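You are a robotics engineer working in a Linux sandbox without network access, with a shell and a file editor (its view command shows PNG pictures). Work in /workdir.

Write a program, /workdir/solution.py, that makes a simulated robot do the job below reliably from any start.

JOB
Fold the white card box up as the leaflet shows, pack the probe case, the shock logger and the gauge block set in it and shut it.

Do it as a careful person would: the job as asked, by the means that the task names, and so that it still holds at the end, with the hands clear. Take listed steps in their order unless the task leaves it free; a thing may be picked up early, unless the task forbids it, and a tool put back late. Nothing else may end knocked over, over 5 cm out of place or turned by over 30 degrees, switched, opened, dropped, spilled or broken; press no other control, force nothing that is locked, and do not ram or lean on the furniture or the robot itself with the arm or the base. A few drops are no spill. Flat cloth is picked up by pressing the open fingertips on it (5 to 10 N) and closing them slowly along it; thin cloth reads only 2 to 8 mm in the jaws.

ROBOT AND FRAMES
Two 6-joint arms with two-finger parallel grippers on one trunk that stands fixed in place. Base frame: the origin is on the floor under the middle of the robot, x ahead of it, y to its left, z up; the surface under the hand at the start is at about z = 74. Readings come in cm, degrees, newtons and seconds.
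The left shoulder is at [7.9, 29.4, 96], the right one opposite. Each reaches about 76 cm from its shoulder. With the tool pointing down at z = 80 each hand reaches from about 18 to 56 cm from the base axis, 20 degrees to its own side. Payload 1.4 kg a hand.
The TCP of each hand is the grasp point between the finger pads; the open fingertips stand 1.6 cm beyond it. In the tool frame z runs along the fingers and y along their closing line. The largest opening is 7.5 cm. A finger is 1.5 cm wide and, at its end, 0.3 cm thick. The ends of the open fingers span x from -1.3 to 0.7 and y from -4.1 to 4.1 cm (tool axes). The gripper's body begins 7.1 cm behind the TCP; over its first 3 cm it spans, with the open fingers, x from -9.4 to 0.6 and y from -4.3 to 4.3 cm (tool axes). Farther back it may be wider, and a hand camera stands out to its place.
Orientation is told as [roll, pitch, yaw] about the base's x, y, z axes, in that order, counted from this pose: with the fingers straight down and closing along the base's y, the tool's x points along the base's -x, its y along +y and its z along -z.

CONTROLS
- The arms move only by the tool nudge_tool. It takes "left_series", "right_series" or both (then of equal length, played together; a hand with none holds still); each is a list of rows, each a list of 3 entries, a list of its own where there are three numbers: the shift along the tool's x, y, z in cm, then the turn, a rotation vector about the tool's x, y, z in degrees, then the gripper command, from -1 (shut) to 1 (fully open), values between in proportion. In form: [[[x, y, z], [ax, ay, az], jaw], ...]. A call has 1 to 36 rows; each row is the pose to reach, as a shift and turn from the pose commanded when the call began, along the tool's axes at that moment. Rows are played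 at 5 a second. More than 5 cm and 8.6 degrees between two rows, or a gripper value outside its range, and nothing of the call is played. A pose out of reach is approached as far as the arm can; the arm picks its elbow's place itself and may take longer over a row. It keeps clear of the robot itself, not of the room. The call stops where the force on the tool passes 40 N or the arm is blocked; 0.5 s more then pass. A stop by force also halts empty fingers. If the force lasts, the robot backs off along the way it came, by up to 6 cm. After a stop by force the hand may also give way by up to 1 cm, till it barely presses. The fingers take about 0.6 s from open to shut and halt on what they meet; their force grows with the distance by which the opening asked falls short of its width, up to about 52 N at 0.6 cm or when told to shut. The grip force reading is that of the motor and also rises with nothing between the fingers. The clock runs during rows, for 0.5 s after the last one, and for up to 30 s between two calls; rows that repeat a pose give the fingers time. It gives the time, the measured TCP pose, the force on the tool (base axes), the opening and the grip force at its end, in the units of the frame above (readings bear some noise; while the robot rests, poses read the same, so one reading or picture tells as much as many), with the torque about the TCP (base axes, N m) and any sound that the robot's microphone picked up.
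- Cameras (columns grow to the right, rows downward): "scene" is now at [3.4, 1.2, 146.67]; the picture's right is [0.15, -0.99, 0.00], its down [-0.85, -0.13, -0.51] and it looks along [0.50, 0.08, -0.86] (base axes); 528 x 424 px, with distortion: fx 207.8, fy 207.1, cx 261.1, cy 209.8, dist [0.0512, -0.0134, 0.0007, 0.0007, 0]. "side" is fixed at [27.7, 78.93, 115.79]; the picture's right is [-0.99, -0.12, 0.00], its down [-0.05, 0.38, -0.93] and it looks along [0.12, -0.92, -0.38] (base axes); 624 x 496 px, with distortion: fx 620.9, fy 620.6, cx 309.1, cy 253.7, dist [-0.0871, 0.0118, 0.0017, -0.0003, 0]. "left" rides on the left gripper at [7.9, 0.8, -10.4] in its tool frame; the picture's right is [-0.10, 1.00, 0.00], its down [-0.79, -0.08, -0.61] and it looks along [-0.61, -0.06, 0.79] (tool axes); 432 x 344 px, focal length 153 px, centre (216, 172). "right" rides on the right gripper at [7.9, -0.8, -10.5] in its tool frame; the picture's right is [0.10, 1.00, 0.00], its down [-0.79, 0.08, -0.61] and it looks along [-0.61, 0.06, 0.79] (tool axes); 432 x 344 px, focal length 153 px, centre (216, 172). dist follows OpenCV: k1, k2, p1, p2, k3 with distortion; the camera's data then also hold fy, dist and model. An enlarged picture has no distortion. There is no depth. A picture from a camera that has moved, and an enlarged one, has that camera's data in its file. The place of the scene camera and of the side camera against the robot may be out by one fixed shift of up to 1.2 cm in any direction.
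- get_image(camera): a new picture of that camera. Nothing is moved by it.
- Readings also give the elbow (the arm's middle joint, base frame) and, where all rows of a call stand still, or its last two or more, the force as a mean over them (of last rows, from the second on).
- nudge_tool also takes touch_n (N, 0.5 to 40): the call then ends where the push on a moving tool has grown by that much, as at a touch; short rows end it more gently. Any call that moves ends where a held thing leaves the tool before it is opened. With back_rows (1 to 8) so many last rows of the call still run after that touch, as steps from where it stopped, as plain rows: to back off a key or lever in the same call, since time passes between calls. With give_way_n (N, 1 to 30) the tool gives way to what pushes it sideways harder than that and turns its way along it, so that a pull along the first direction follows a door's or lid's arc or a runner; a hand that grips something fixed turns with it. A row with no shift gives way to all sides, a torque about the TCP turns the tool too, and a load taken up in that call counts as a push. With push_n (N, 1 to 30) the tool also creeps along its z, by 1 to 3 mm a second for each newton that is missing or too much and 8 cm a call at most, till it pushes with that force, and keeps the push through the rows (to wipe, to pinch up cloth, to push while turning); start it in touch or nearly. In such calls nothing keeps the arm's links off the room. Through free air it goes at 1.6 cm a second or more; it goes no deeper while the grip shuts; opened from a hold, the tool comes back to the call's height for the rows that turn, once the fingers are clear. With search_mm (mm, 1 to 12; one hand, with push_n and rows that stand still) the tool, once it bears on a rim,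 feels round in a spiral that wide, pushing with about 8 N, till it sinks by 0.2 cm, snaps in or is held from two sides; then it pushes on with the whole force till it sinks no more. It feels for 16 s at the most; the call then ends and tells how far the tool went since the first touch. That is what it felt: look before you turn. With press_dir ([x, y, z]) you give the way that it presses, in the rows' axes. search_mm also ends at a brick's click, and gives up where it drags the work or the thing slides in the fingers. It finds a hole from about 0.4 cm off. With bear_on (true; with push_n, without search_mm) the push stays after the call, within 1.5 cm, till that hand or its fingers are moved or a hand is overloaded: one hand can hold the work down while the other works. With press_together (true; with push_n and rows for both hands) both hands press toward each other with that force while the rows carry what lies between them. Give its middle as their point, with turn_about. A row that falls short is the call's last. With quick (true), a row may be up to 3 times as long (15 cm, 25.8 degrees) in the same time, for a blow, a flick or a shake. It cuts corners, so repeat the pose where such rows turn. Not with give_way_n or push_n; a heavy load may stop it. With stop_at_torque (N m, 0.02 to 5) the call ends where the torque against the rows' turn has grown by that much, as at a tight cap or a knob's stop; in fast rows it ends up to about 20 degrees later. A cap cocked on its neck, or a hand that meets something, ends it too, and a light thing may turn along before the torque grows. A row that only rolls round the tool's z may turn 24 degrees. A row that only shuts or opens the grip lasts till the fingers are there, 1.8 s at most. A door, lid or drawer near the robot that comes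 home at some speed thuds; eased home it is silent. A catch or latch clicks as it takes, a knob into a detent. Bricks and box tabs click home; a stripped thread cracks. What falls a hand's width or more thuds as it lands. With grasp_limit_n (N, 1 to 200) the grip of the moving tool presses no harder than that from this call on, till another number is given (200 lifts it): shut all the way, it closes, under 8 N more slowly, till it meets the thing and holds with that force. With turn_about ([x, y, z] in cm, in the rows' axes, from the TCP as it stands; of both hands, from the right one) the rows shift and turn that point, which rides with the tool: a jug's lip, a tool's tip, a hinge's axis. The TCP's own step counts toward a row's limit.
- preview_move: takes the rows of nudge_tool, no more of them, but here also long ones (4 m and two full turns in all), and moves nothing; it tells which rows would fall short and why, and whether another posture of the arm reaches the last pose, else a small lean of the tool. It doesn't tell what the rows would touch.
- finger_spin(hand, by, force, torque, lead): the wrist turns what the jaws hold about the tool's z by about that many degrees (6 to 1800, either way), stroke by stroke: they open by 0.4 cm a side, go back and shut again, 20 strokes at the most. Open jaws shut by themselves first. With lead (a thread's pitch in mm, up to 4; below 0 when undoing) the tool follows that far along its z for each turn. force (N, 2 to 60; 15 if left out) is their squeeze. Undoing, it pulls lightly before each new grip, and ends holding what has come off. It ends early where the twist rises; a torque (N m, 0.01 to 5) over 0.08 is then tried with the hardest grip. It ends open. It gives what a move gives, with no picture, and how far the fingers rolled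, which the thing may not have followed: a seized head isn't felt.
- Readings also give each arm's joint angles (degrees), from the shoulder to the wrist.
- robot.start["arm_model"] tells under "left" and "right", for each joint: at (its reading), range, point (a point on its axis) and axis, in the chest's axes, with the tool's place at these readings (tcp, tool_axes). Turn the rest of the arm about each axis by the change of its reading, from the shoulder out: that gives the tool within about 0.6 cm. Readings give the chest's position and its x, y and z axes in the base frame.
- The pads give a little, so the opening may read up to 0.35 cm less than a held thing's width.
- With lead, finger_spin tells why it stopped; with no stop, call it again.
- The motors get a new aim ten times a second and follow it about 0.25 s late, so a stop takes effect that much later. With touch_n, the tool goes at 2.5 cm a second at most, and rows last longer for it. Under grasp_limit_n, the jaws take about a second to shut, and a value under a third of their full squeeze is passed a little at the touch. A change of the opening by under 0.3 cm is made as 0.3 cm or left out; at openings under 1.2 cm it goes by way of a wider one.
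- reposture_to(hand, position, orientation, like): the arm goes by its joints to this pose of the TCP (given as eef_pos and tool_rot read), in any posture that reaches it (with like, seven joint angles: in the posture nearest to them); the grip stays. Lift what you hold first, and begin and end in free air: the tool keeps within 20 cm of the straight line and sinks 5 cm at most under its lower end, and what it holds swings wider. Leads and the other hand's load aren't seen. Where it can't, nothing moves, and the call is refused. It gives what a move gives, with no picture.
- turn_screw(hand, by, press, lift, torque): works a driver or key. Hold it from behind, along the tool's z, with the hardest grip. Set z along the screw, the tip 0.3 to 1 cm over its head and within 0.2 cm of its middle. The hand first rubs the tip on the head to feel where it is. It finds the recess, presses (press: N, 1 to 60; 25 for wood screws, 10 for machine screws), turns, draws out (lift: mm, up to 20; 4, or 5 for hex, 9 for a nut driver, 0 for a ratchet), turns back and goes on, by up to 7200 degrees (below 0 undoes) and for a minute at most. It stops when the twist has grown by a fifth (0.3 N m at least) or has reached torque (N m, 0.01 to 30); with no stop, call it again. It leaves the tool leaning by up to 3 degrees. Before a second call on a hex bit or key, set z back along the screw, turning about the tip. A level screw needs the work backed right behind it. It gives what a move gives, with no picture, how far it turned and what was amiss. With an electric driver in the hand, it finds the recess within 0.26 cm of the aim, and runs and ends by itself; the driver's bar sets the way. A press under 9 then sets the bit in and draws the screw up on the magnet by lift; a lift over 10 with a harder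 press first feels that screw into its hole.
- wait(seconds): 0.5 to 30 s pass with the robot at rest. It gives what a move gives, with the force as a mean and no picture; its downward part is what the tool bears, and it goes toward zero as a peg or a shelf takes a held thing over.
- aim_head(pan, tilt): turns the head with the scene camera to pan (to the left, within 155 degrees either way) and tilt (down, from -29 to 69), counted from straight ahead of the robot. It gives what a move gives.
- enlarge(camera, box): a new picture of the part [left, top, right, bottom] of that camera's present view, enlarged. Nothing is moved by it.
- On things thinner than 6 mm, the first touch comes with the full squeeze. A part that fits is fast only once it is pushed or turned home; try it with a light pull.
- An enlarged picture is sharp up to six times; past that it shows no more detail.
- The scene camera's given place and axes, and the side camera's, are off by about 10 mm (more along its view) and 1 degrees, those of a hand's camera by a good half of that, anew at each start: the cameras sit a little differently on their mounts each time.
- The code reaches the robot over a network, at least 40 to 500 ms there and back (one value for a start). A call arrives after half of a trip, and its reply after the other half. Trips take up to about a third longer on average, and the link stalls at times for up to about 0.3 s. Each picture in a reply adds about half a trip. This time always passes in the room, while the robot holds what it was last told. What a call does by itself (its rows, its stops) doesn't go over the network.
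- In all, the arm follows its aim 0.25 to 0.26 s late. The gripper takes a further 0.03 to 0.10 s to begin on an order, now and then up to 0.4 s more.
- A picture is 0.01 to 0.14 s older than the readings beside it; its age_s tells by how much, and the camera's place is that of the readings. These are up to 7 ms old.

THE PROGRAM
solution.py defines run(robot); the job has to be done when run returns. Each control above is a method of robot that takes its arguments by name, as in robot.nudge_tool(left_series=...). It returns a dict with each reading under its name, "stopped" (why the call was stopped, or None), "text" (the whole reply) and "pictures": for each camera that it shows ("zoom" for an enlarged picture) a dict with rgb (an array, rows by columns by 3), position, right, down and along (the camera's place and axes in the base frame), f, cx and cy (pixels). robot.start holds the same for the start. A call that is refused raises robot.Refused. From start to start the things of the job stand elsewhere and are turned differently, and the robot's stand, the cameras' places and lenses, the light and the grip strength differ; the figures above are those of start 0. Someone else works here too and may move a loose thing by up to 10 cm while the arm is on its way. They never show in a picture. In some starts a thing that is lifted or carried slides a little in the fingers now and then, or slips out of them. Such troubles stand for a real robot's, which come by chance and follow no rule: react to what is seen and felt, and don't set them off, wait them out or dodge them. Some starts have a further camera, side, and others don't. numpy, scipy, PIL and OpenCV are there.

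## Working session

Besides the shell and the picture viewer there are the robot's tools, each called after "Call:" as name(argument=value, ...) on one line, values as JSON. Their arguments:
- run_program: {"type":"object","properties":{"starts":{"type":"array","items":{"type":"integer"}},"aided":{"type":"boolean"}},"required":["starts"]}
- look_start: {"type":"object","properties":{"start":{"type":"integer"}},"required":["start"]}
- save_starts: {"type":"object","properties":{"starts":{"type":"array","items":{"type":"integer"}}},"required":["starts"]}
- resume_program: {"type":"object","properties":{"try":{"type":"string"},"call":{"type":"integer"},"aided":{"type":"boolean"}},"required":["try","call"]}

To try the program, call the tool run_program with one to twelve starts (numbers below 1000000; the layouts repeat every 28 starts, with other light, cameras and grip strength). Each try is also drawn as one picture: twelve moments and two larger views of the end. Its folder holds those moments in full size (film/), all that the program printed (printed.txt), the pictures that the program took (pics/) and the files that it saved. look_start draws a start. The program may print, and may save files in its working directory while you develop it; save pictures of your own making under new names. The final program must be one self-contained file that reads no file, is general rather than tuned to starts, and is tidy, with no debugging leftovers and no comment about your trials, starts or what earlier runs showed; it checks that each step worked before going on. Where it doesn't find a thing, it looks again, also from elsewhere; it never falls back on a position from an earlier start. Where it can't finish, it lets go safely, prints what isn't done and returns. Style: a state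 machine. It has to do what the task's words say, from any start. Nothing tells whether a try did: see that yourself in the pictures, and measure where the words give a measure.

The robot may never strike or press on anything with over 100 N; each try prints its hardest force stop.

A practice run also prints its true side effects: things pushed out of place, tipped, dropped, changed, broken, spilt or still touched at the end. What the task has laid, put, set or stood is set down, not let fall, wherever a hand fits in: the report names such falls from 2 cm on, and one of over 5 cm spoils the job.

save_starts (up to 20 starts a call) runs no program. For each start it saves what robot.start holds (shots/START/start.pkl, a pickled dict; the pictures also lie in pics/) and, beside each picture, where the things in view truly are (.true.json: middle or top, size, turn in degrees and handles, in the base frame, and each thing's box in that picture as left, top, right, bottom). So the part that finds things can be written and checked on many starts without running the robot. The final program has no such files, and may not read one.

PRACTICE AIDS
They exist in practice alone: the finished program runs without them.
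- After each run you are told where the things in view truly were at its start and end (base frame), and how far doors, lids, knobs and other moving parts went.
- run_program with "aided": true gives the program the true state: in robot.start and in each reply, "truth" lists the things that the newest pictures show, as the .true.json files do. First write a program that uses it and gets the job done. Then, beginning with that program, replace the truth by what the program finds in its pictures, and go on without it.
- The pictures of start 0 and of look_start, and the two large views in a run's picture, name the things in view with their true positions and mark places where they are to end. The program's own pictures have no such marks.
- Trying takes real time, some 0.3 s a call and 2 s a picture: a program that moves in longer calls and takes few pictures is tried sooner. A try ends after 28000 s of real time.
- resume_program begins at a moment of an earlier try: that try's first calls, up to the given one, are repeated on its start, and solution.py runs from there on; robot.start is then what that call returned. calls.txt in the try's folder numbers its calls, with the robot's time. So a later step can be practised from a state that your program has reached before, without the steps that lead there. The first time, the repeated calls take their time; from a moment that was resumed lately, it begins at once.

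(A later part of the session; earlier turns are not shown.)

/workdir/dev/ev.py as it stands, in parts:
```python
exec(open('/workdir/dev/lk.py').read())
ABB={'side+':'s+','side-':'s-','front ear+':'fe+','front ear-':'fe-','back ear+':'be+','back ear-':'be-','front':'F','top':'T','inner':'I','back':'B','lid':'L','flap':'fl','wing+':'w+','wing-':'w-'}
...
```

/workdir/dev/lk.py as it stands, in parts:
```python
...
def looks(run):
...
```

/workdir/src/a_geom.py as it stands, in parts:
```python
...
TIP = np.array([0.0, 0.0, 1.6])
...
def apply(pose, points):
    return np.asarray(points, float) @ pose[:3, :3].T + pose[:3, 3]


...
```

```bash
cd /workdir; cat dev/x.py; cat dev/lk.py; cat dev/build.sh dev/tr.sh dev/lg.sh; ls runs | tail -8; ls runs/091_start47
```

```text
# ---- experiment helpers
import pickle, base64, zlib
np.set_printoptions(precision=2,suppress=True,linewidth=200)
LOG=open('log.txt','w')
def say(*a): print(*a,file=LOG); LOG.flush()
SHORT={'right side':'side+','left side':'side-','right front ear':'front ear+','left front ear':'front ear-','right back ear':'back ear+','left back ear':'back ear-','front wall':'front','wall top':'top','inner wall':'inner','back wall':'back','lid':'lid','lid flap':'flap','right lid wing':'wing+','left lid wing':'wing-'}
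ABB={'side+':'s+','side-':'s-','front ear+':'fe+','front ear-':'fe-','back ear+':'be+','back ear-':'be-','front':'F','top':'T','inner':'I','back':'B','lid':'L','flap':'fl','wing+':'w+','wing-':'w-'}
class Spy:
    def __init__(s,robot): s.rb=robot; s.start=robot.start; s.Refused=robot.Refused; s.T={}; s.t=0; s.n=0; s.fresh=set(); s.see(robot.start); s.pics={}
    def see(s,r):
        if r.get('truth'): s.fresh=set()
        for t in r.get('truth') or []:
            n=t['name'].replace('white card box ',''); s.T[SHORT.get(n,n)]=t; s.fresh.add(SHORT.get(n,n))
        s.t=r.get('t',s.t)
    def __getattr__(s,n):
        def f(**k):
            r=getattr(s.rb,n)(**k); s.n+=1; s.see(r); s.pics.update(r.get('pictures') or {})
            m=[l for l in r.get('text','').split('\n') if not l.startswith(('t:','left_','right_','chest','head pan','taken','stops so far','left joints allow','right joints allow','truth')) and 'times; it has' not in l and 'as much as was asked' not in l and l.strip()]
            if m and (n!='preview_move' or 'hand would' in m[0] or s.n<0): say('   >> #%d'%s.n,' / '.join(m)[:200])
            return r
        return f
def ang(g,names=None):
    T=g.robot.T; A=g.estimate.angles(); x,y,yaw=g.estimate.mean[:3]
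    if 'white card box' not in T: return 'box %.1f %.1f y%d | '%(x,y,yaw)+' '.join('%s=%d'%(ABB[n],round(A[n])) for n in (names or HINGES) if abs(A[n])>1.5)
    b=T['white card box']
    return 'box %.1f %.1f y%d t%d (%+.1f %+.1f %+d)| '%(*b['centre'][:2],b['yaw']%360-90,b['tilt'],x-b['centre'][0],y-b['centre'][1],round(wrap(yaw-b['yaw']+90)))+' '.join('%s=%d%s%s'%(ABB[n],round(T[n]['now']),'' if n in g.robot.fresh else '?','(%d)'%round(A[n]) if abs(A[n]-T[n]['now'])>3 else '') for n in (names or HINGES) if n in T and (abs(T[n]['now'])>2.5 or abs(A[n])>3))

import copy,time,traceback
CHEAT=False; STOP=None; PICS=True; JOB=[None]; DUMP=open('looks.pkl','wb'); T0=time.time()
def tbox(g):
    b=g.robot.T.get('white card box')
    return planar(*b['centre'][:2],74,b['yaw']-90) if b else g.box()
def hand(g,h):
    a=g.arms[h]; L=inverse(tbox(g))@g.tool(h); return '%s %s %s w%.1f g%.0f F%s'%(h[0],*(np.round(apply(L,vec(0,k*a.opening/2,1.6)),1) for k in (1,-1)),a.opening,a.grip,np.round(a.force@g.box()[:3,:3]).astype(int))
def armstate(g): return {h:{k:copy.deepcopy(v) for k,v in a.__dict__.items() if k!='chain'} for h,a in g.arms.items()}
_picture=Rig.picture
def picture(g,h):
    v=_picture(g,h); E=g.estimate
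    pickle.dump(dict(n=g.robot.n,hand=h,arms=armstate(g),mean=E.mean.copy(),cov=E.cov.copy(),slack=E.slack.copy(),doubtful=set(E.doubtful),unknown=getattr(g,'unk','goods'),T=dict(g.robot.T),fresh=set(g.robot.fresh),
        by=[f.name for f in traceback.extract_stack()[-7:-1] if f.name not in ('glance','look','_look')]),DUMP); DUMP.flush()
    return v
Rig.picture=picture
_glance=Rig.glance
def glance(g,h,unknown=None):
    g.unk=unknown; n=g.robot.n; r=_glance(g,h,unknown); g.unk='goods'; say('%d #%d look %s m%.2f'%(g.robot.t,g.robot.n,h[0],r)+' twice'*(g.robot.n>n+1),ang(g))
    return cheat(g,r)
_tell=Rig.tell
def tell(g,h,names,shapes):
    g.unk=(names,shapes); _tell(g,h,names,shapes); g.unk='goods'; say('   told',ang(g)); cheat(g,0)
Rig.tell=tell
def cheat(g,r):
    if CHEAT:
        for n in HINGES:
            if n in g.robot.fresh and abs(g.angle(n)-g.robot.T[n]['now'])>2: g.estimate.expect(n,g.robot.T[n]['now'],1.0)
    return r
Rig.glance=glance
_sight_goods=sight_goods
def sight_goods(view,camera,name):
    r=_sight_goods(view,camera,name); t=JOB[0].rig.robot.T.get(name)
    if t: say('   goods',name,t['centre'],t['yaw'],t['tilt'],'err',None if r is None else (np.round(r[:2]-t['centre'][:2],1),round((r[2]-t['yaw']+90)%180-90)))
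    return r
class Stop(Exception): pass
def save(job,tag):
    g=job.rig; P=copy.copy(g.plan)
    if P is not None:
        P.view=copy.copy(P.view); P.view.rgb=P.view.rgb.astype(np.uint8); P.view.light=P.view.tone=P.rgb=P.wood=P.pale=None; P.view=P.view.__dict__; P.maps={k:m.astype(np.float16) for k,m in P.maps.items()}; P=P.__dict__
    d=dict(arms=armstate(g),E=g.estimate.__dict__,start=g.robot.start0,n=g.robot.n,T=g.robot.T,plan=P,clicks=g.clicks,job={k:v for k,v in job.__dict__.items() if k!='rig'},state=tag)
    open('ck_%s.b64'%tag,'wb').write(base64.b64encode(zlib.compress(pickle.dumps(d)))); say('== checkpoint',tag,'call',g.robot.n,'t',int(g.robot.t),'real',int(time.time()-T0))
def DBG(text,picture=True):
    job=JOB[0]; g=job.rig
    if not picture and hasattr(Job,text):
        if text not in job.__dict__.setdefault('seen_states',[]): job.seen_states.append(text); save(job,text)
        else: say('== again',text)
        if text==STOP: raise Stop()
        return
    if picture and PICS:
        g.robot.get_image(camera='scene')
        say('%d #%d %s:'%(g.robot.t,g.robot.n,text),*(hand(g,h) for h in HANDS if apply(g.local(h),TIP)[2]<20),ang(g).split('|')[1])
    else: say('%d #%d %s'%(g.robot.t,g.robot.n,text))
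def begin(robot):
    rb=Spy(robot)
    if not CK:
        rb.start0={k:v for k,v in robot.start.items() if k not in('pictures','truth','text')}; rb.start0['pictures']={h:{k:v for k,v in robot.start['pictures'][h].items() if k!='rgb'} for h in HANDS}; JOB[0]=Job(rb); return JOB[0]
    d=pickle.loads(zlib.decompress(base64.b64decode(CK))); rb.start=rb.start0=d['start']; job=JOB[0]=Job(rb); g=job.rig; rb.n=d['n']; rb.T=d['T']; g.clicks=d['clicks']
    for h,a in g.arms.items(): a.__dict__.update(d['arms'][h])
    g.estimate.__dict__.update(d['E']); job.__dict__.update(d['job']); job.seen_states=[]
    if d['plan']:
        g.plan=Plan.__new__(Plan); g.plan.__dict__.update(d['plan']); v=View.__new__(View); v.__dict__.update(g.plan.view); v.rgb=v.rgb.astype(np.float32); g.plan.view=v
    job.find_blank=getattr(job,d['state']); return job
def run(robot):
    job=begin(robot)
    try: job.run()
    except Stop: pass
    except Exception: say(traceback.format_exc()); print(traceback.format_exc()[-400:])
    say('real',int(time.time()-T0),'t',int(job.rig.robot.t))
"""offline replay of looks"""
import glob,pickle,zlib,base64,json,time,copy,os
exec(open('/workdir/dev/sv.py').read().split("if __name__")[0])
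for f in sorted(glob.glob('/workdir/src/[d-x]_*.py')): exec(open(f).read())
def DBG(*a): pass
class Dummy: pass
def looks(run):
    out=[]; f=open('/workdir/runs/%s/looks.pkl'%run,'rb')
    while True:
        try: out.append(pickle.load(f))
        except EOFError: break
    for h in ('left','right'):
        fs=sorted(glob.glob('/workdir/runs/%s/pics/*_%s.png'%(run,h)),key=lambda f:int(os.path.basename(f).split('_')[0]))[1:]
        own=[d for d in out if d['hand']==h]
        if len(fs)!=len(own): print('count differs',run,h,len(fs),len(own))
        for d,f in zip(own,fs): d['file']=f[:-4]
    for d in out: d['run']=run
    return out
_start={}
def start_of(run):
    if run not in _start:
        f=sorted(glob.glob('/workdir/runs/%s/ck_*.b64'%run))[0]
        import io
        class U(pickle.Unpickler):
            def find_class(s,m,n):
                try: return super().find_class(m,n)
                except Exception: return object
        _start[run]=U(io.BytesIO(zlib.decompress(base64.b64decode(open(f).read())))).load()['start']
    return _start[run]
def picfile(d):
    return d.get('file')
def setup(d):
    rb=Dummy(); rb.start=start_of(d["run"])
    if "pictures" not in rb.start: rb.start["pictures"]={h:json.load(open("/workdir/runs/%s/pics/000_%s.json"%(d["run"],h))) for h in HANDS}
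    g=Rig(rb)
    for h,a in g.arms.items(): a.__dict__.update(copy.deepcopy(d['arms'][h]))
    E=g.estimate; E.mean,E.cov,E.slack=d['mean'].copy(),d['cov'].copy(),d["slack"].copy(); E.doubtful=set(d.get("doubtful",()))
    return g,g.hand_view(d['hand'],loadpic(picfile(d)))
def true_angles(d,E):
    return {n:d['T'][n]['now'] if n in d['T'] else E.angles()[n] for n in HINGES}
def overlay(view,edges,scale=2):
    im=cv2.resize(view.rgb[...,::-1].astype(np.uint8),None,fx=scale,fy=scale,interpolation=cv2.INTER_CUBIC)
    for p,a in zip(edges.pixels,edges.agreement()):
        cv2.circle(im,tuple(((p+0.5)*scale).astype(int).tolist()),1,(0,200,0) if a>0.35 else (0,0,255),-1)
    return im
def truefit(d):
    g,v=setup(d); E=g.estimate
    for n,a in true_angles(d,E).items(): E.expect(n,a,0.5)
    E.loosen(Estimate.ERROR[d['hand']],Estimate.JOINT_ERROR*0.2)
    m=E.search(v,E.mean,E.widened(1)); m,c,ed=E.refine(v,m,E.mean,E.widened(3))
    return g,v,m,ed
#!/bin/bash
# usage: build.sh [run_dir_prefix tag]
cd /workdir
cat src/[a-x]_*.py dev/x.py /tmp/e.py > solution.py
if [ -n "$1" ]; then R=$(ls -d runs/$1* | head -1); echo "CK='$(cat $R/ck_$2.b64)'" >> solution.py; echo $R $(grep "== checkpoint $2 " $R/log.txt); else echo "CK=None" >> solution.py; fi
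python3 -m py_compile solution.py
#!/bin/bash
# usage: tr.sh run_prefix : troubles, stops and final state of all starts of a run
for d in /workdir/runs/$1*; do echo "--- $(basename $d)"; grep "TROUBLE\|>>\|again\|tell\|Traceback\|Error\| end:\|^real\|look . m0.[0-5]" $d/log.txt | grep -v "held thing left\|heard: click, click$" | sed 's/; the commanded.*//; s/ l \[.*\] \( \)/ /; s/ r \[.*\] \( \)/ /; s/(the readings.*//; s/approached as far as the arm can//' | sed -E 's/ (s[+-]|fe[+-]|be[+-]|F|T|I)=[-0-9]+\??( |$)/ /g; s/ (s[+-]|fe[+-]|be[+-]|F|T|I)=[-0-9]+\??( |$)/ /g' | cut -c1-${2:-170}; done
#!/bin/bash
# usage: lg.sh run_dir [from_pattern] ; compact log: no look lines except poor ones
awk -v pat="$2" 'pat==""||$0~pat{on=1} on' /workdir/runs/$1/log.txt | python3 -c "
import sys,re
last=''
for l in sys.stdin:
    l=l.rstrip()
    l=re.sub(r'; the commanded pose is now the measured one','',l); l=re.sub(r'array\(\[ *([-\d.]+) *, *([-\d.]+) *,[^]]*\]\)',r'(\1 \2)',l)
    m=re.search(r'look . m([\d.]+)',l)
    if m and float(m.group(1))>${3:-0.5}: continue
    l=re.sub(r' (s[+-]|fe[+-]|be[+-])=-?\d+\??(?![\d(?])','',l) if '${4:-1}'=='1' else l
    print(l[:200])
"
087_start8
088_start0
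089_start0
090_start0
091_start32
091_start36
091_start47
091_start52
calls.txt
ck_find_blank.b64
ck_fold_back_ears.b64
ck_fold_front_ears.b64
ck_fold_sides.b64
ck_fold_wings_and_flap.b64
ck_pack.b64
ck_raise_back_wall.b64
ck_raise_front_wall.b64
ck_roll_inner_wall.b64
ck_start_inner_wall.b64
film
film.png
log.txt
looks.pkl
pics
printed.txt
solution.py
```

```bash
cd /workdir; dev/lg.sh 091_start47 "checkpoint raise_back_wall" 1.0 | cut -c1-220
```

```text
== checkpoint raise_back_wall call 447 t 1111 real 1728
1111 #447 place lid: [ 42.  -11.7  88.5] 3.0 -> [ 40. -11.  90.] 0.6
1114 #449 look r m0.89 box 41.3 -12.5 y87 t0 (+0.7 +0.8 +1)| F=90 T=83 I=96(91) fl=72 w+=97 w-=86?
1124 #452 lid lifted: l [ 3.3 -2.8  0.1] [2.9 3.2 0.2] w6.0 g0 F[-1  0 16] r [-21.4   1.9  15.2] [-21.6   1.9  15.3] w0.2 g22 F[-1  3 -3]  F=90 T=83 I=96(91) L=12(0) fl=70 w+=96 w-=86?
1132 #456 look r m0.87 box 41.3 -12.5 y87 t0 (+0.8 +0.7 +1)| F=90 T=83 I=96(92) B=10 fl=71 w+=96 w-=86?
1137 #458 lag [ 0.3 -0.  -0.8  0.9  0.1 -0.4]
1145 #462 back up: l [ 3.3 -2.8  0.1] [3.  3.1 0.1] w6.0 g0 F[ 0  1 16] r [-3.6  1.9 17.6] [-3.6  1.9 17.6] w0.0 g40 F[-2 -2  0]  F=90 T=83 I=96(92) B=90(9) L=18(0) fl=71 w+=96 w-=86?
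1170 #467 lag [-0.5 -0.7  0.6 -2.1 -1.5 -0.1]
1173 #471 tell [0.69 0.67 0.66]: l [14.3  0.6  8.6] [ 7.7  0.3 12. ] w7.5 g0 F[-1 -1  0]  F=90 T=83 I=96(92) B=43(9) L=6?(0) fl=71? w+=96 w-=86?
   told box 41.3 -12.4 y87 t0 (+0.6 +1.1 +2)| F=90 T=83 I=96(92) B=43 L=6? fl=71? w+=96 w-=86?
== checkpoint pack call 471 t 1173 real 1844
   goods gauge block set [28.6, 10.9, 75.3] 99.0 0 err (array([-0.7,  2. ]), 0)
   goods shock logger [43.9, 12.8, 75.4] 101.0 0 err (array([-0.2,  2.2]), 0)
   goods probe case [36.3, 11.9, 75.4] 94.0 0 err (array([-0.5,  2.1]), 1)
1186 #473 lag [-0.3 -0.1  0.1  0.3 -0.4 -0.7]
   goods probe case [36.3, 11.9, 75.4] 94.0 0 err (array([-0.5,  0.5]), 1)
1190 #477 lag [ 0.2  0.5 -0.  -0.1 -0.   0.7]
   goods probe case [36.3, 11.9, 75.4] 94.0 0 err (array([-0.6,  0.3]), 1)
1202 #484 lag [ 0.2 -0.6 -1.6 -0.4  0.1  0. ]
1203 #486 look l m0.76 box 41.3 -12.4 y87 t0 (+0.7 +0.9 +2)| F=90 T=83 I=96(91) B=43 L=6 fl=71? w+=96? w-=85
1208 #488 put: l [ 0.6 -7.7  1. ] [ 0.5 -4.3  1. ] w3.4 g36 F[-2 -3  0]  F=90 T=83 I=96(91) B=42 L=6 fl=71? w+=96? w-=85
1211 #490 look l m0.92 box 41.8 -12.3 y86 t0 (+0.4 +1.1 +1)| F=90 T=83 I=96(91) B=42 L=6 fl=71? w+=96? w-=85
   goods probe case [47.3, -12.8, 75.3] 91.0 0 err (array([ 0.2, -0.1]), 3)
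== again pack
   goods gauge block set [28.6, 10.9, 75.3] 99.0 0 err (array([-0.7,  2. ]), 0)
   goods shock logger [43.9, 12.8, 75.4] 101.0 0 err (array([-0.2,  2.2]), 0)
   goods probe case [47.3, -12.8, 75.3] 91.0 0 err (array([-11.5,  26.8]), 4)
1216 #493 lag [-0.1  0.1 -0.1  1.7  0.5 -0.8]
   goods shock logger [43.9, 12.8, 75.4] 101.0 0 err (array([-0.3,  1. ]), 0)
1219 #497 lag [ 0.2  0.8 -0.3  0.3  0.9  0.1]
   goods shock logger [43.9, 12.8, 75.4] 101.0 0 err (array([-0.3,  0.8]), 0)
1231 #505 look l m0.78 box 41.8 -12.9 y86 t0 (+0.5 +1.0 +2)| F=90 T=83 I=96(91) B=41 L=6 fl=71? w+=96? w-=85
1235 #507 put: l [ 1.1 -3.2  1.3] [1.  0.9 1.3] w4.1 g36 F[ 0 -1  4]  F=90 T=83 I=96(91) B=41 L=6 fl=71? w+=96? w-=85
1238 #509 look l m0.83 box 41.8 -12.9 y86 t0 (+0.5 +1.0 +1)| F=90 T=83 I=96(91) B=41 L=6 fl=71? w+=96? w-=85
   goods shock logger [42.5, -12.6, 75.3] 87.0 0 err (array([0.5, 0.7]), 1)
== again pack
   goods gauge block set [28.6, 10.9, 75.3] 99.0 0 err (array([-0.7,  2. ]), 0)
   goods shock logger [42.5, -12.6, 75.3] 87.0 0 err (array([ 1.2, 27.6]), 14)
   goods probe case [47.4, -13.3, 75.3] 91.0 0 err (array([-11.6,  27.3]), 4)
   goods gauge block set [28.6, 10.9, 75.3] 99.0 0 err (array([-0.,  0.]), 1)
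   goods gauge block set [28.6, 10.9, 75.3] 99.0 0 err (array([-0.1, -0.1]), 1)
1255 #521 lag [ 0.2 -0.4 -0.3 -0.9 -0.4 -0.2]
1256 #523 look l m0.87 box 42.7 -22.4 y103 t0 (+0.6 +0.8 +0)| F=90 T=83 I=96(91) B=39(42) L=6? fl=71? w+=96 w-=85?
1263 #525 put: l [11.7 -0.5  1.7] [12.5  3.9  1.7] w4.5 g36 F[-2 -2  3]  F=90 T=83 I=96(91) B=39(42) L=6? fl=71? w+=96 w-=85?
1266 #527 look l m0.93 box 44.5 -33.1 y113 t0 (+1.1 +0.9 +1)| F=90 T=83 I=96(91) B=39 L=6? fl=71? w+=96 w-=85?
   goods gauge block set [37.3, -22.8, 74.9] 102.0 0 err (array([0.8, 0.5]), 1)
1266 #529 TROUBLE the gauge block set is not in its place: l [11.6 -0.8  9.6] [12.4  4.3  9.5] w5.2 g0 F[-7  0  0]  F=90 T=83 I=96(91) B=39 L=6? fl=71? w+=96 w-=85?
1277 #533 survey [ 45.2 -34.  113. ] 0.56
1284 #534 lag [ 0.2  0.8 -0.8  1.5 -0.1 -0.1]
1287 #537 lag [ 0.3  0.2 -1.8  0.2  0.2  0.1]
1288 #540 look l m0.90 box 44.5 -33.1 y113 t0 (+1.3 +0.7 +1)| F=90 T=83 I=96(91) B=39 L=5 fl=71? w+=96 w-=85?
== again pack
   goods gauge block set [37.3, -22.8, 74.9] 102.0 0 err (array([-0.2,  1.2]), 3)
   goods shock logger [44.8, -31.8, 75.3] 111.0 0 err (array([0.1, 1.2]), -1)
   goods probe case [49.6, -30.6, 75.3] 117.0 0 err (array([0.7, 0.6]), 1)
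   goods gauge block set [37.3, -22.8, 74.9] 102.0 0 err (array([0.8, 0.5]), 2)
   goods gauge block set [37.3, -22.8, 74.9] 102.0 0 err (array([0.8, 0.5]), 1)
1297 #548 lag [ 0.1  0.6 -0.2  0.   0.   0.1]
1302 #551 TROUBLE the left hand cannot reach [ 41. -35.  81.]: l [12.1 -0.6  1.1] [12.8  3.9  1.1] w4.5 g36 F[-1  0  1]  F=90 T=83 I=96(91) B=39 L=5? fl=71? w+=96 w-=85?
1312 #556 survey [ 44.8 -34.4 113. ] 0.57
1318 #557 lag [ 0.1  0.4 -0.7  0.6 -0.2 -0.3]
1322 #560 lag [ 0.2 -0.9 -0.8 -0.7  0.1  0. ]
1326 #563 lag [-0.1  0.8  0.4  0.1  0.2  0.1]
1335 #569 survey [ 45.2 -34.  113. ] 0.56
1342 #570 lag [ 0.3  0.6  0.8 -0.   0.3 -0.1]
1345 #573 lag [ 0.1 -0.3 -1.  -0.4  0.1  0.4]
1346 #576 look l m0.88 box 44.5 -33.1 y113 t0 (+1.2 +0.8 +1)| F=90 T=83 I=96(91) B=39 L=5 fl=71? w+=96 w-=85?
== again pack
   goods gauge block set [37.3, -22.8, 74.9] 102.0 0 err (array([-0.3,  1.1]), 2)
   goods shock logger [44.8, -31.8, 75.3] 111.0 0 err (array([-0.,  1.]), 0)
   goods probe case [49.6, -30.6, 75.3] 117.0 0 err (array([0.5, 0.5]), 1)
1350 #578 lag [-0.1  0.5 -0.6  1.  -0.  -0.1]
   goods gauge block set [37.3, -22.8, 74.9] 102.0 0 err (array([0.9, 0.7]), 5)
   goods gauge block set [37.3, -22.8, 74.9] 102.0 0 err (array([0.8, 0.6]), 3)
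1359 #587 TROUBLE the left hand cannot reach [ 41. -34.  81.]: l [12.3 -0.5  1.3] [12.9  4.   1.3] w4.5 g36 F[1 0 1]  F=90 T=83 I=96(91) B=39 L=5? fl=71? w+=96 w-=85?
real 2053 t 1368
```

View /workdir/runs/091_start47/film.png

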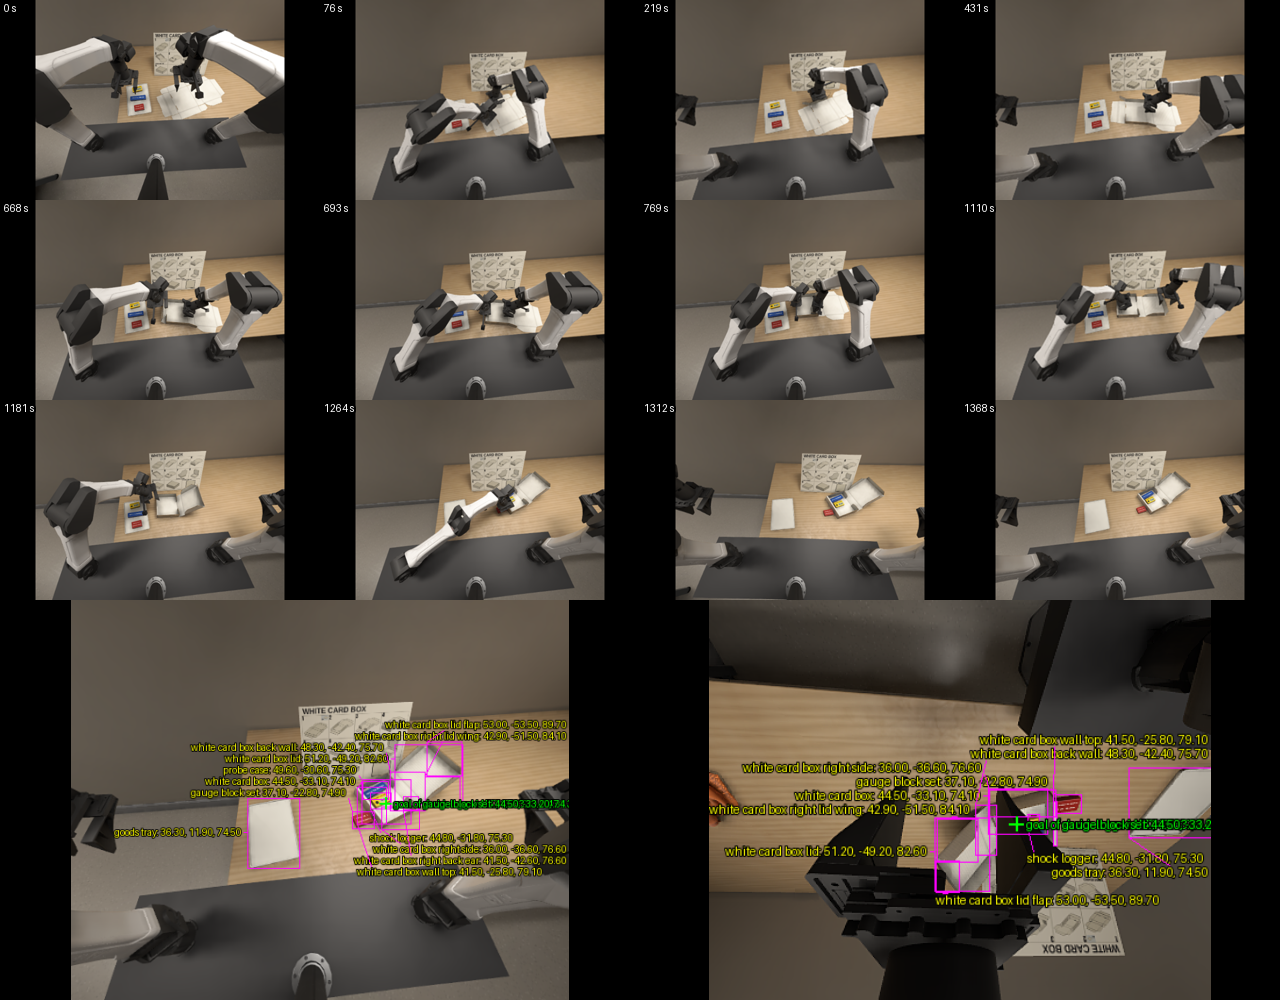

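```bash
cd /workdir; sed -n '505,530p' runs/091_start47/calls.txt | cut -c1-200; cat dev/mont.py | head -30; export OMP_NUM_THREADS=1; python3 - <<'E'
exec(open('/workdir/dev/lk.py').read())
L=looks('091_start47')
S=[d for d in L if 484<d['n']<=529]
ims=[]
for d in S:
    im=cv2.imread(d['file']+'.png'); cv2.putText(im,str(d['n']),(5,20),0,0.7,(0,0,255),2); ims.append(im)
    a=d['arms']['left']; print(d['n'],d['by'][-2:],apply(a['pose'],TIP).round(1),apply(a['command'],TIP).round(1),a['force'])
ims=ims[-12:]
cv2.imwrite('/tmp/m.png',np.vstack([np.hstack(ims[i:i+4]) for i in (0,4,8)]))
E
```

```text
505 1231.3 s get_image
506 1235.5 s nudge_tool
507 1235.8 s get_image
508 1238.1 s nudge_tool
509 1238.4 s get_image
510 1239.0 s get_image
511 1239.6 s preview_move
512 1242.9 s nudge_tool
513 1243.2 s get_image
514 1243.8 s preview_move
515 1245.3 s nudge_tool
516 1245.6 s get_image
517 1246.2 s preview_move
518 1247.6 s nudge_tool
519 1250.6 s nudge_tool
520 1253.0 s nudge_tool
521 1255.5 s nudge_tool
522 1256.7 s wait
523 1257.0 s get_image
524 1263.7 s nudge_tool
525 1264.0 s get_image
526 1266.9 s nudge_tool
527 1267.2 s get_image
528 1269.5 s get_image
529 1269.9 s get_image
530 1276.0 s nudge_tool
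import sys,cv2,numpy as np,os
def mont(files,out,cols=3,w=None,label=True):
    ims=[cv2.imread(f) for f in files]
    w=w or ims[0].shape[1]
    ims=[cv2.resize(a,(w,int(round(a.shape[0]*w/a.shape[1]))),interpolation=cv2.INTER_AREA if a.shape[1]>w else cv2.INTER_CUBIC) for a in ims]
    h=max(a.shape[0] for a in ims)
    ims=[np.pad(a,((0,h-a.shape[0]),(0,0),(0,0))) for a in ims]
    if label:
        for a,f in zip(ims,files): cv2.putText(a,os.path.basename(f)[:-4],(3,14),0,0.5,(0,255,255),1)
    while len(ims)%cols: ims.append(np.zeros_like(ims[0]))
    cv2.imwrite(out,np.vstack([np.hstack(ims[i:i+cols]) for i in range(0,len(ims),cols)]))
if __name__=='__main__':
    mont(sys.argv[4:],sys.argv[1],int(sys.argv[2]),int(sys.argv[3]) or None)
486 ['put', 'fresh_view'] [ 46.  -13.7  79.8] [ 46.1 -14.   80.1] [-0.27  0.01 -1.48]
490 ['pack', 'fresh_view'] [ 47.1 -15.3  85.4] [ 46.7 -15.   84.4] [ 6.9 -6.5  1. ]
491 ['pack', 'spot_goods'] [ 47.  -15.3  85.4] [ 46.7 -15.   84.4] [ 6.9 -6.5  1. ]
495 ['pick', 'spot_goods'] [45.8 12.1 82.9] [46.  12.2 82.9] [ 0.53 -0.42 -0.26]
499 ['pick', 'spot_goods'] [43.8 11.9 79.2] [43.9 11.8 79.1] [-0.06  0.25  0.63]
505 ['put', 'fresh_view'] [ 41.6 -13.4  81.3] [ 41.8 -13.6  81.5] [-2.28  2.5  -0.34]
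509 ['pack', 'fresh_view'] [ 41.7 -14.1  83.5] [ 41.9 -14.3  84.2] [-1.   1.3 -1.1]
510 ['pack', 'spot_goods'] [ 41.7 -14.1  83.5] [ 41.9 -14.3  84.2] [-1.   1.3 -1.1]
513 ['pick', 'spot_goods'] [29.2 10.8 82.4] [29.4 10.8 82.4] [ 1.17 -0.99 -0.41]
516 ['pick', 'spot_goods'] [28.4  9.6 78.8] [28.6  9.6 78.8] [0.3 0.6 1.2]
523 ['put', 'fresh_view'] [ 35.5 -13.   80.7] [ 35.7 -13.4  81. ] [ 0.63 -0.49 -0.55]
527 ['pack', 'fresh_view'] [ 36.5 -25.3  85. ] [ 36.5 -25.2  85. ] [ 3.3 -6.6  0.3]
528 ['pack', 'spot_goods'] [ 36.5 -25.2  85. ] [ 36.5 -25.2  85. ] [ 3.3 -6.6  0.3]
```

View /tmp/m.png

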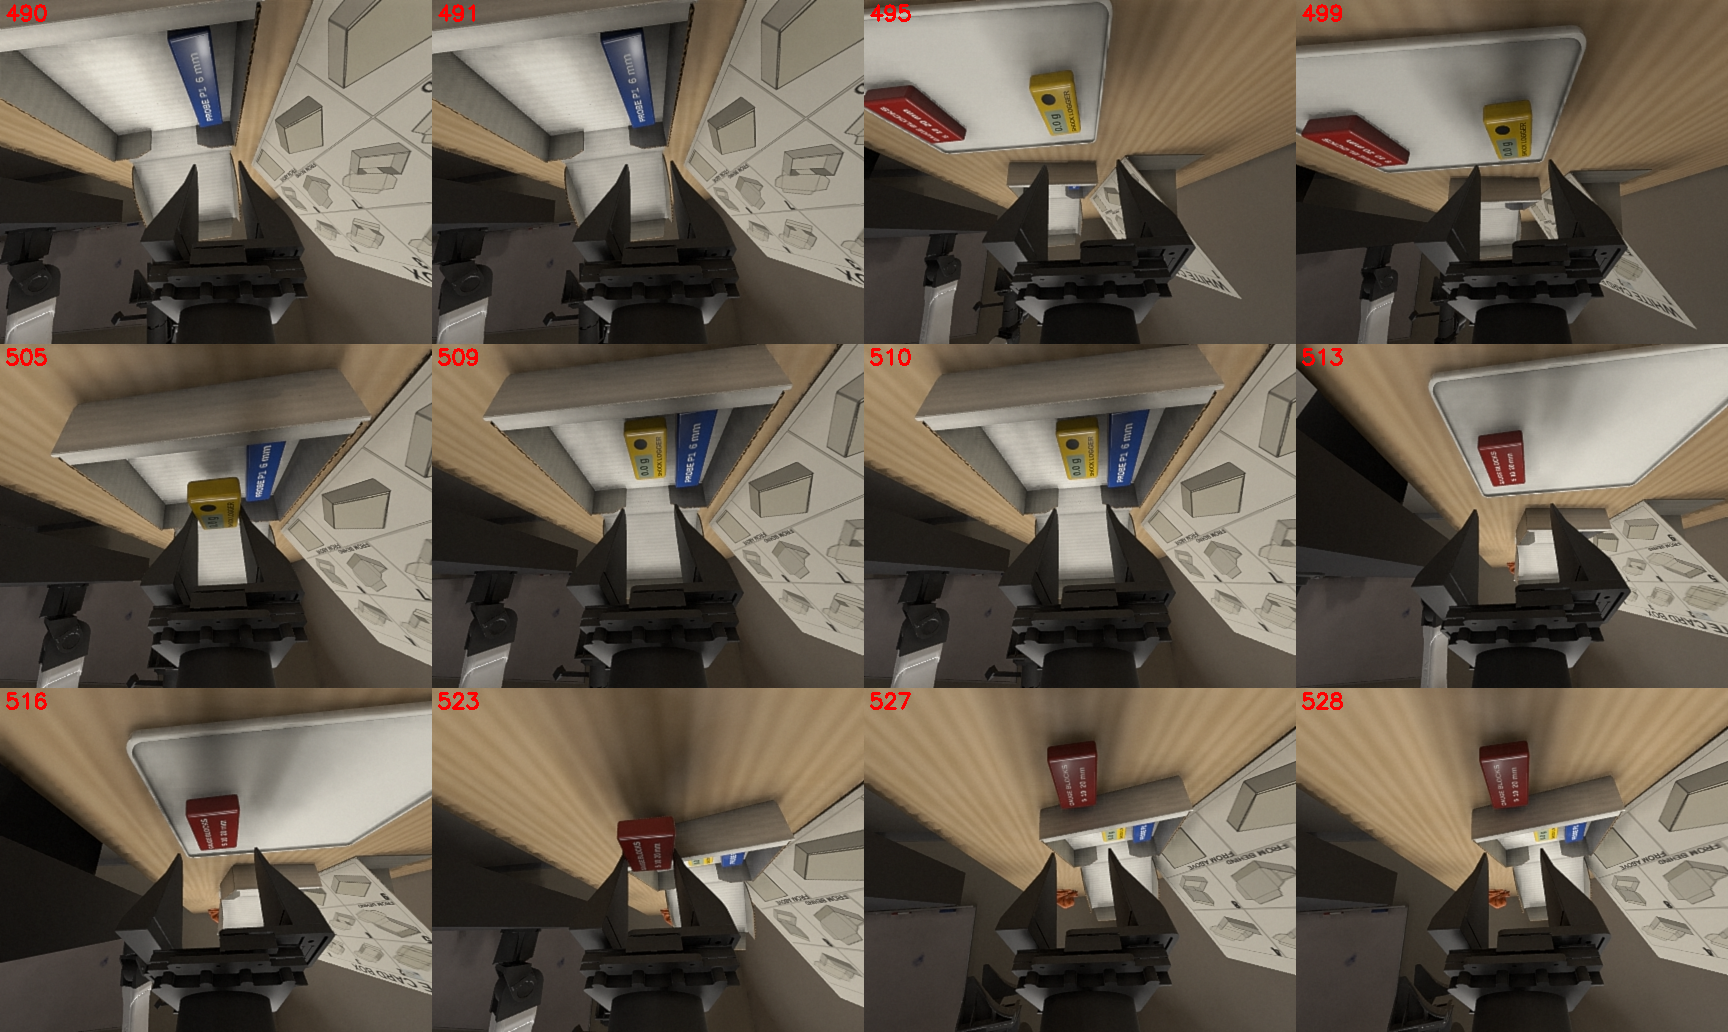

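```bash
cd /workdir; dev/lg.sh 091_start36 "checkpoint start_inner_wall" 1.0 0 | cut -c1-220 | head -60
```

```text
== checkpoint start_inner_wall call 191 t 441 real 642
446 #192 place top: [ 38.8 -21.1  88.7] 5.4 -> [ 43. -22.  75.] 3.5
451 #194 look r m0.81 box 39.3 -21.5 y88 t0 (-0.3 +0.3 +1)| s+=89 fe+=92(99) be+=-17 s-=86(91) fe-=97(108) be-=-16
453 #196 look r m0.78 box 39.3 -21.5 y88 t0 (-0.3 +0.3 +1)| s+=89 fe+=92(99) be+=-17 s-=86(91) fe-=97(108) be-=-16
465 #201 look r m0.76 box 39.4 -21.5 y88 t0 (-0.5 +0.9 +0)| T=3(48) s+=89 fe+=91(98) be+=-17 s-=86(90) fe-=96(108) be-=-16
== checkpoint raise_front_wall call 201 t 465 real 676
465 #201 place front: [ 38.9 -20.6  88.1] 11.2 -> [ 39. -17.  90.] 7.8
470 #202 lag [-0.3 -0.3  0.9 -0.6 -0.2 -0.5]
471 #204 look r m0.66 box 39.4 -21.5 y88 t0 (-0.4 +0.9 +0)| T=3(48) s+=89 fe+=91(98) be+=-17 s-=86(89) fe-=96(108) be-=-16
480 #208 look r m0.72 box 39.3 -18.8 y88 t0 (-0.4 +0.5 +0)| T=4(47) s+=89 fe+=91(98) be+=-17 s-=86 fe-=96(107) be-=-16
480 #208 place front: [ 38.9 -18.3  88.3] 11.6 -> [ 39. -17.  90.] 7.8
484 #209 lag [-0.1 -0.6 -0.2  0.3 -0.2  0. ]
485 #211 look r m0.68 box 39.3 -18.8 y88 t0 (-0.4 +0.6 +0)| T=4(47) s+=89(92) fe+=91(98) be+=-17 s-=86 fe-=96(107) be-=-16
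494 #215 look r m0.61 box 39.0 -18.2 y89 t0 (-0.5 +0.5 +0)| T=5(47) s+=90(93) fe+=91(98) be+=-17 s-=86 fe-=96(107) be-=-16
494 #215 place front: [ 38.5 -17.7  88.9] 8.3 -> [ 39. -17.  90.] 7.8
500 #216 lag [-0.2  0.6 -0.3 -0.  -0.4 -0.1]
501 #218 look r m0.75 box 39.0 -18.2 y89 t0 (-0.5 +0.5 +0)| T=5?(47) s+=90 fe+=91(98) be+=-17 s-=86 fe-=96(106) be-=-16
504 #220 look r m0.67 box 39.0 -18.2 y89 t0 (-0.4 +0.5 +0)| T=5?(47) s+=90 fe+=91(98) be+=-17 s-=86 fe-=96(106) be-=-16
512 #222 lag [-0.   0.4  0.3 -1.  -0.3  0.2]
513 #224 look l m0.60 box 39.0 -18.2 y89 t0 (-0.4 +0.4 +0)| T=5(47) s+=89 fe+=91(97) be+=-17 s-=86 fe-=96(106) be-=-16
526 #233 lifted: l [6.  3.8 3.4] [6.  3.8 3.4] w0.0 g41 F[-1 -2  0] r [-5.2  3.5  0.5] [-5.1 -2.5  0.4] w6.0 g0 F[-1  0 20]  T=5(47) s+=92 fe+=92(97) be+=-17 s-=86 fe-=96(106) be-=-16
535 #239 tell [0.48 0.78 0.78]: l [16.5  3.3 10.9] [ 9.1  3.1 12.3] w7.5 g0 F[1 1 0] r [-5.1  3.5  0.5] [-5.1 -2.5  0.4] w6.0 g0 F[-1  0 20]  T=5(47) s+=89 fe+=91(97) be+=-17 s-=86 fe-=96(106) be-=-16
   told box 39.0 -18.2 y88 t0 (-0.4 +0.2 +2)| T=5(18) I=1(-4) s+=89 fe+=91(97) be+=-17 s-=86 fe-=96(106) be-=-16
535 #240 TROUBLE the front wall stays down: l [16.6  3.3 11. ] [ 9.2  3.1 12.3] w7.5 g0 F[1 1 0] r [-5.1  3.5  0.5] [-5.1 -2.5  0.4] w6.0 g0 F[-1  0 20]  T=5(18) I=1(-4) s+=89 fe+=91(97) be+=-17 s-=86
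546 #245 survey [ 38.4 -19.2  89. ] 0.67
551 #248 lag [-0.3 -0.2 -0.8  0.8  0.2 -0.1]
554 #251 lag [ 0.2  0.2  0.7 -0.7  0.3  0.1]
555 #254 look r m0.77 box 38.8 -18.2 y88 t0 (-0.6 +0.2 +1)| T=5(14) I=1(-7) s+=89 fe+=91(96) be+=-17 s-=86 fe-=96(105) be-=-16
== again raise_front_wall
555 #254 place front: [ 38.2 -18.   89.2] 14.1 -> [ 40. -21.  81.] 11.0
561 #256 look r m0.78 box 38.8 -18.2 y88 t0 (-0.6 +0.3 +1)| T=5(13) I=1(-8) s+=89 fe+=91(96) be+=-17 s-=86 fe-=96(104) be-=-16
570 #260 look r m0.92 box 40.4 -21.4 y81 t0 (-0.5 +0.3 +0)| T=5(13) I=1(-8) s+=89 fe+=91(96) be+=-17 s-=86 fe-=96(103) be-=-16
570 #260 place front: [ 39.9 -21.1  81.4] 110.8 -> [ 40. -21.  81.] 11.0
572 #262 look r m0.92 box 40.4 -21.4 y81 t0 (-0.5 +0.2 +0)| T=5(13) I=1(-9) s+=89 fe+=91(96) be+=-17 s-=86 fe-=96(103) be-=-16
580 #266 look r m0.93 box 40.3 -21.3 y81 t0 (-0.5 +0.1 +0)| T=5(13) I=1(-10) s+=89 fe+=91(96) be+=-17 s-=86 fe-=96(102) be-=-16
580 #266 place front: [ 39.8 -21.2  81.3] 110.9 -> [ 40. -21.  81.] 11.0
581 #268 look r m0.91 box 40.3 -21.3 y81 t0 (-0.4 +0.1 +0)| T=5(13) I=1(-10) s+=89 fe+=91(96) be+=-17 s-=86 fe-=96(102) be-=-16
589 #272 look r m0.92 box 40.2 -21.2 y81 t0 (-0.4 +0.2 +1)| T=5(13) I=1(-10) s+=89 fe+=91(95) be+=-17 s-=86 fe-=96(101) be-=-16
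592 #274 look r m0.84 box 40.2 -21.2 y81 t0 (-0.4 +0.2 +1)| T=5?(13) I=1?(-10) s+=89 fe+=91(95) be+=-17 s-=86 fe-=96(101) be-=-16
593 #276 look r m0.79 box 40.2 -21.2 y81 t0 (-0.4 +0.2 +1)| T=5?(13) I=1?(-10) s+=89 fe+=91(95) be+=-17 s-=86 fe-=96(101) be-=-16
602 #279 look l m0.93 box 40.2 -21.2 y81 t0 (-0.3 +0.4 +0)| T=5(12) I=1(-10) s+=89 fe+=91(95) be+=-17 s-=86 fe-=96(101) be-=-16
613 #288 lifted: l [5.6 3.8 3.6] [5.6 3.8 3.6] w0.0 g46 F[-1 -3  0] r [-5.2  3.3  0.5] [-5.2 -2.6  0.5] w6.0 g0 F[-1 -1 20]  T=5(12) I=1(-10) s+=91 fe+=92(95) be+=-17 s-=86 fe-=96(101) be-=-16
621 #291 lag [ 0.1 -0.2  0.6 -0.3  0.3  0.1]
623 #295 tell [0.47 0.84 0.87]: l [16.4  2.8 11. ] [ 9.1  2.8 12.3] w7.5 g0 F[0 0 0] r [-5.2  3.3  0.5] [-5.2 -2.6  0.4] w6.0 g0 F[-1 -1 19]  T=5(12) I=1(-10) s+=89 fe+=89(95) be+=-17 s-=86 fe-=96(101
   told box 40.2 -21.2 y81 t0 (-0.4 +0.3 +0)| T=5(22) s+=89 fe+=89(95) be+=-17 s-=86 fe-=96(101) be-=-16
623 #296 TROUBLE the front wall stays down: l [16.6  2.9 10.9] [ 9.2  2.9 12.2] w7.5 g0 F[0 0 0] r [-5.2  3.3  0.5] [-5.2 -2.6  0.4] w6.0 g0 F[-1 -1 19]  T=5(22) s+=89 fe+=89(95) be+=-17 s-=86 fe-=96(
633 #301 survey [ 39.6 -22.   80. ] 0.75
638 #304 look r m0.92 box 39.9 -21.1 y81 t0 (-0.3 +0.5 +0)| F=0(-4) T=5(20) s+=89 fe+=89(94) be+=-17 s-=86 fe-=96(100) be-=-16
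== again raise_front_wall
638 #304 place front: [ 39.6 -20.6  81.5] 10.1 -> [ 40. -21.  81.] 11.0
642 #306 look r m0.83 box 39.9 -21.1 y81 t0 (-0.2 +0.5 +0)| F=0(-4) T=5?(19) s+=89 fe+=89(94) be+=-17 s-=86 fe-=96(100) be-=-16
644 #308 look r m0.74 box 39.9 -21.1 y81 t0 (-0.2 +0.4 +0)| F=0(-4) T=5?(19) s+=89 fe+=89(94) be+=-17 s-=86 fe-=96(100) be-=-16
652 #310 lag [ 0.3  0.1  0.4 -1.   0.2  0.5]
653 #312 look l m0.92 box 39.9 -21.1 y81 t0 (-0.1 +0.5 +0)| T=5(16) I=1(-4) s+=89 fe+=89?(94) be+=-17 s-=86 fe-=96(100) be-=-16
664 #321 lifted: l [5.9 3.4 3.6] [5.9 3.4 3.6] w0.0 g42 F[ 0 -1  2] r [-5.   3.2  0.5] [-5.  -2.8  0.4] w6.0 g0 F[-1  2 20]  T=5(16) I=1(-4) s+=92 fe+=90(94) be+=-17 s-=86 fe-=96(100) be-=-16
671 #324 lag [ 0.1  0.4 -0.6  0.5  0.2  0. ]
673 #328 tell [0.48 0.83 0.87]: l [16.8  2.7 10.9] [ 9.4  2.7 12.3] w7.5 g0 F[ 1  1 -1] r [-5.   3.2  0.5] [-5.  -2.7  0.4] w6.0 g0 F[-2  1 20]  T=5(16) I=1(-4) s+=89 fe+=87(94) be+=-17 s-=86 fe-=96(1
   told box 39.9 -21.1 y81 t0 (-0.3 +0.4 +0)| F=0(-3) T=5(20) s+=89 fe+=87(94) be+=-17 s-=86 fe-=96(100) be-=-16
673 #329 TROUBLE the front wall stays down: l [17.   2.8 10.7] [ 9.6  2.8 12. ] w7.5 g0 F[ 1  1 -1] r [-5.   3.2  0.5] [-5.  -2.7  0.4] w6.0 g0 F[-2  1 20]  F=0(-3) T=5(20) s+=89 fe+=87(94) be+=-17 s-
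real 952 t 683
```

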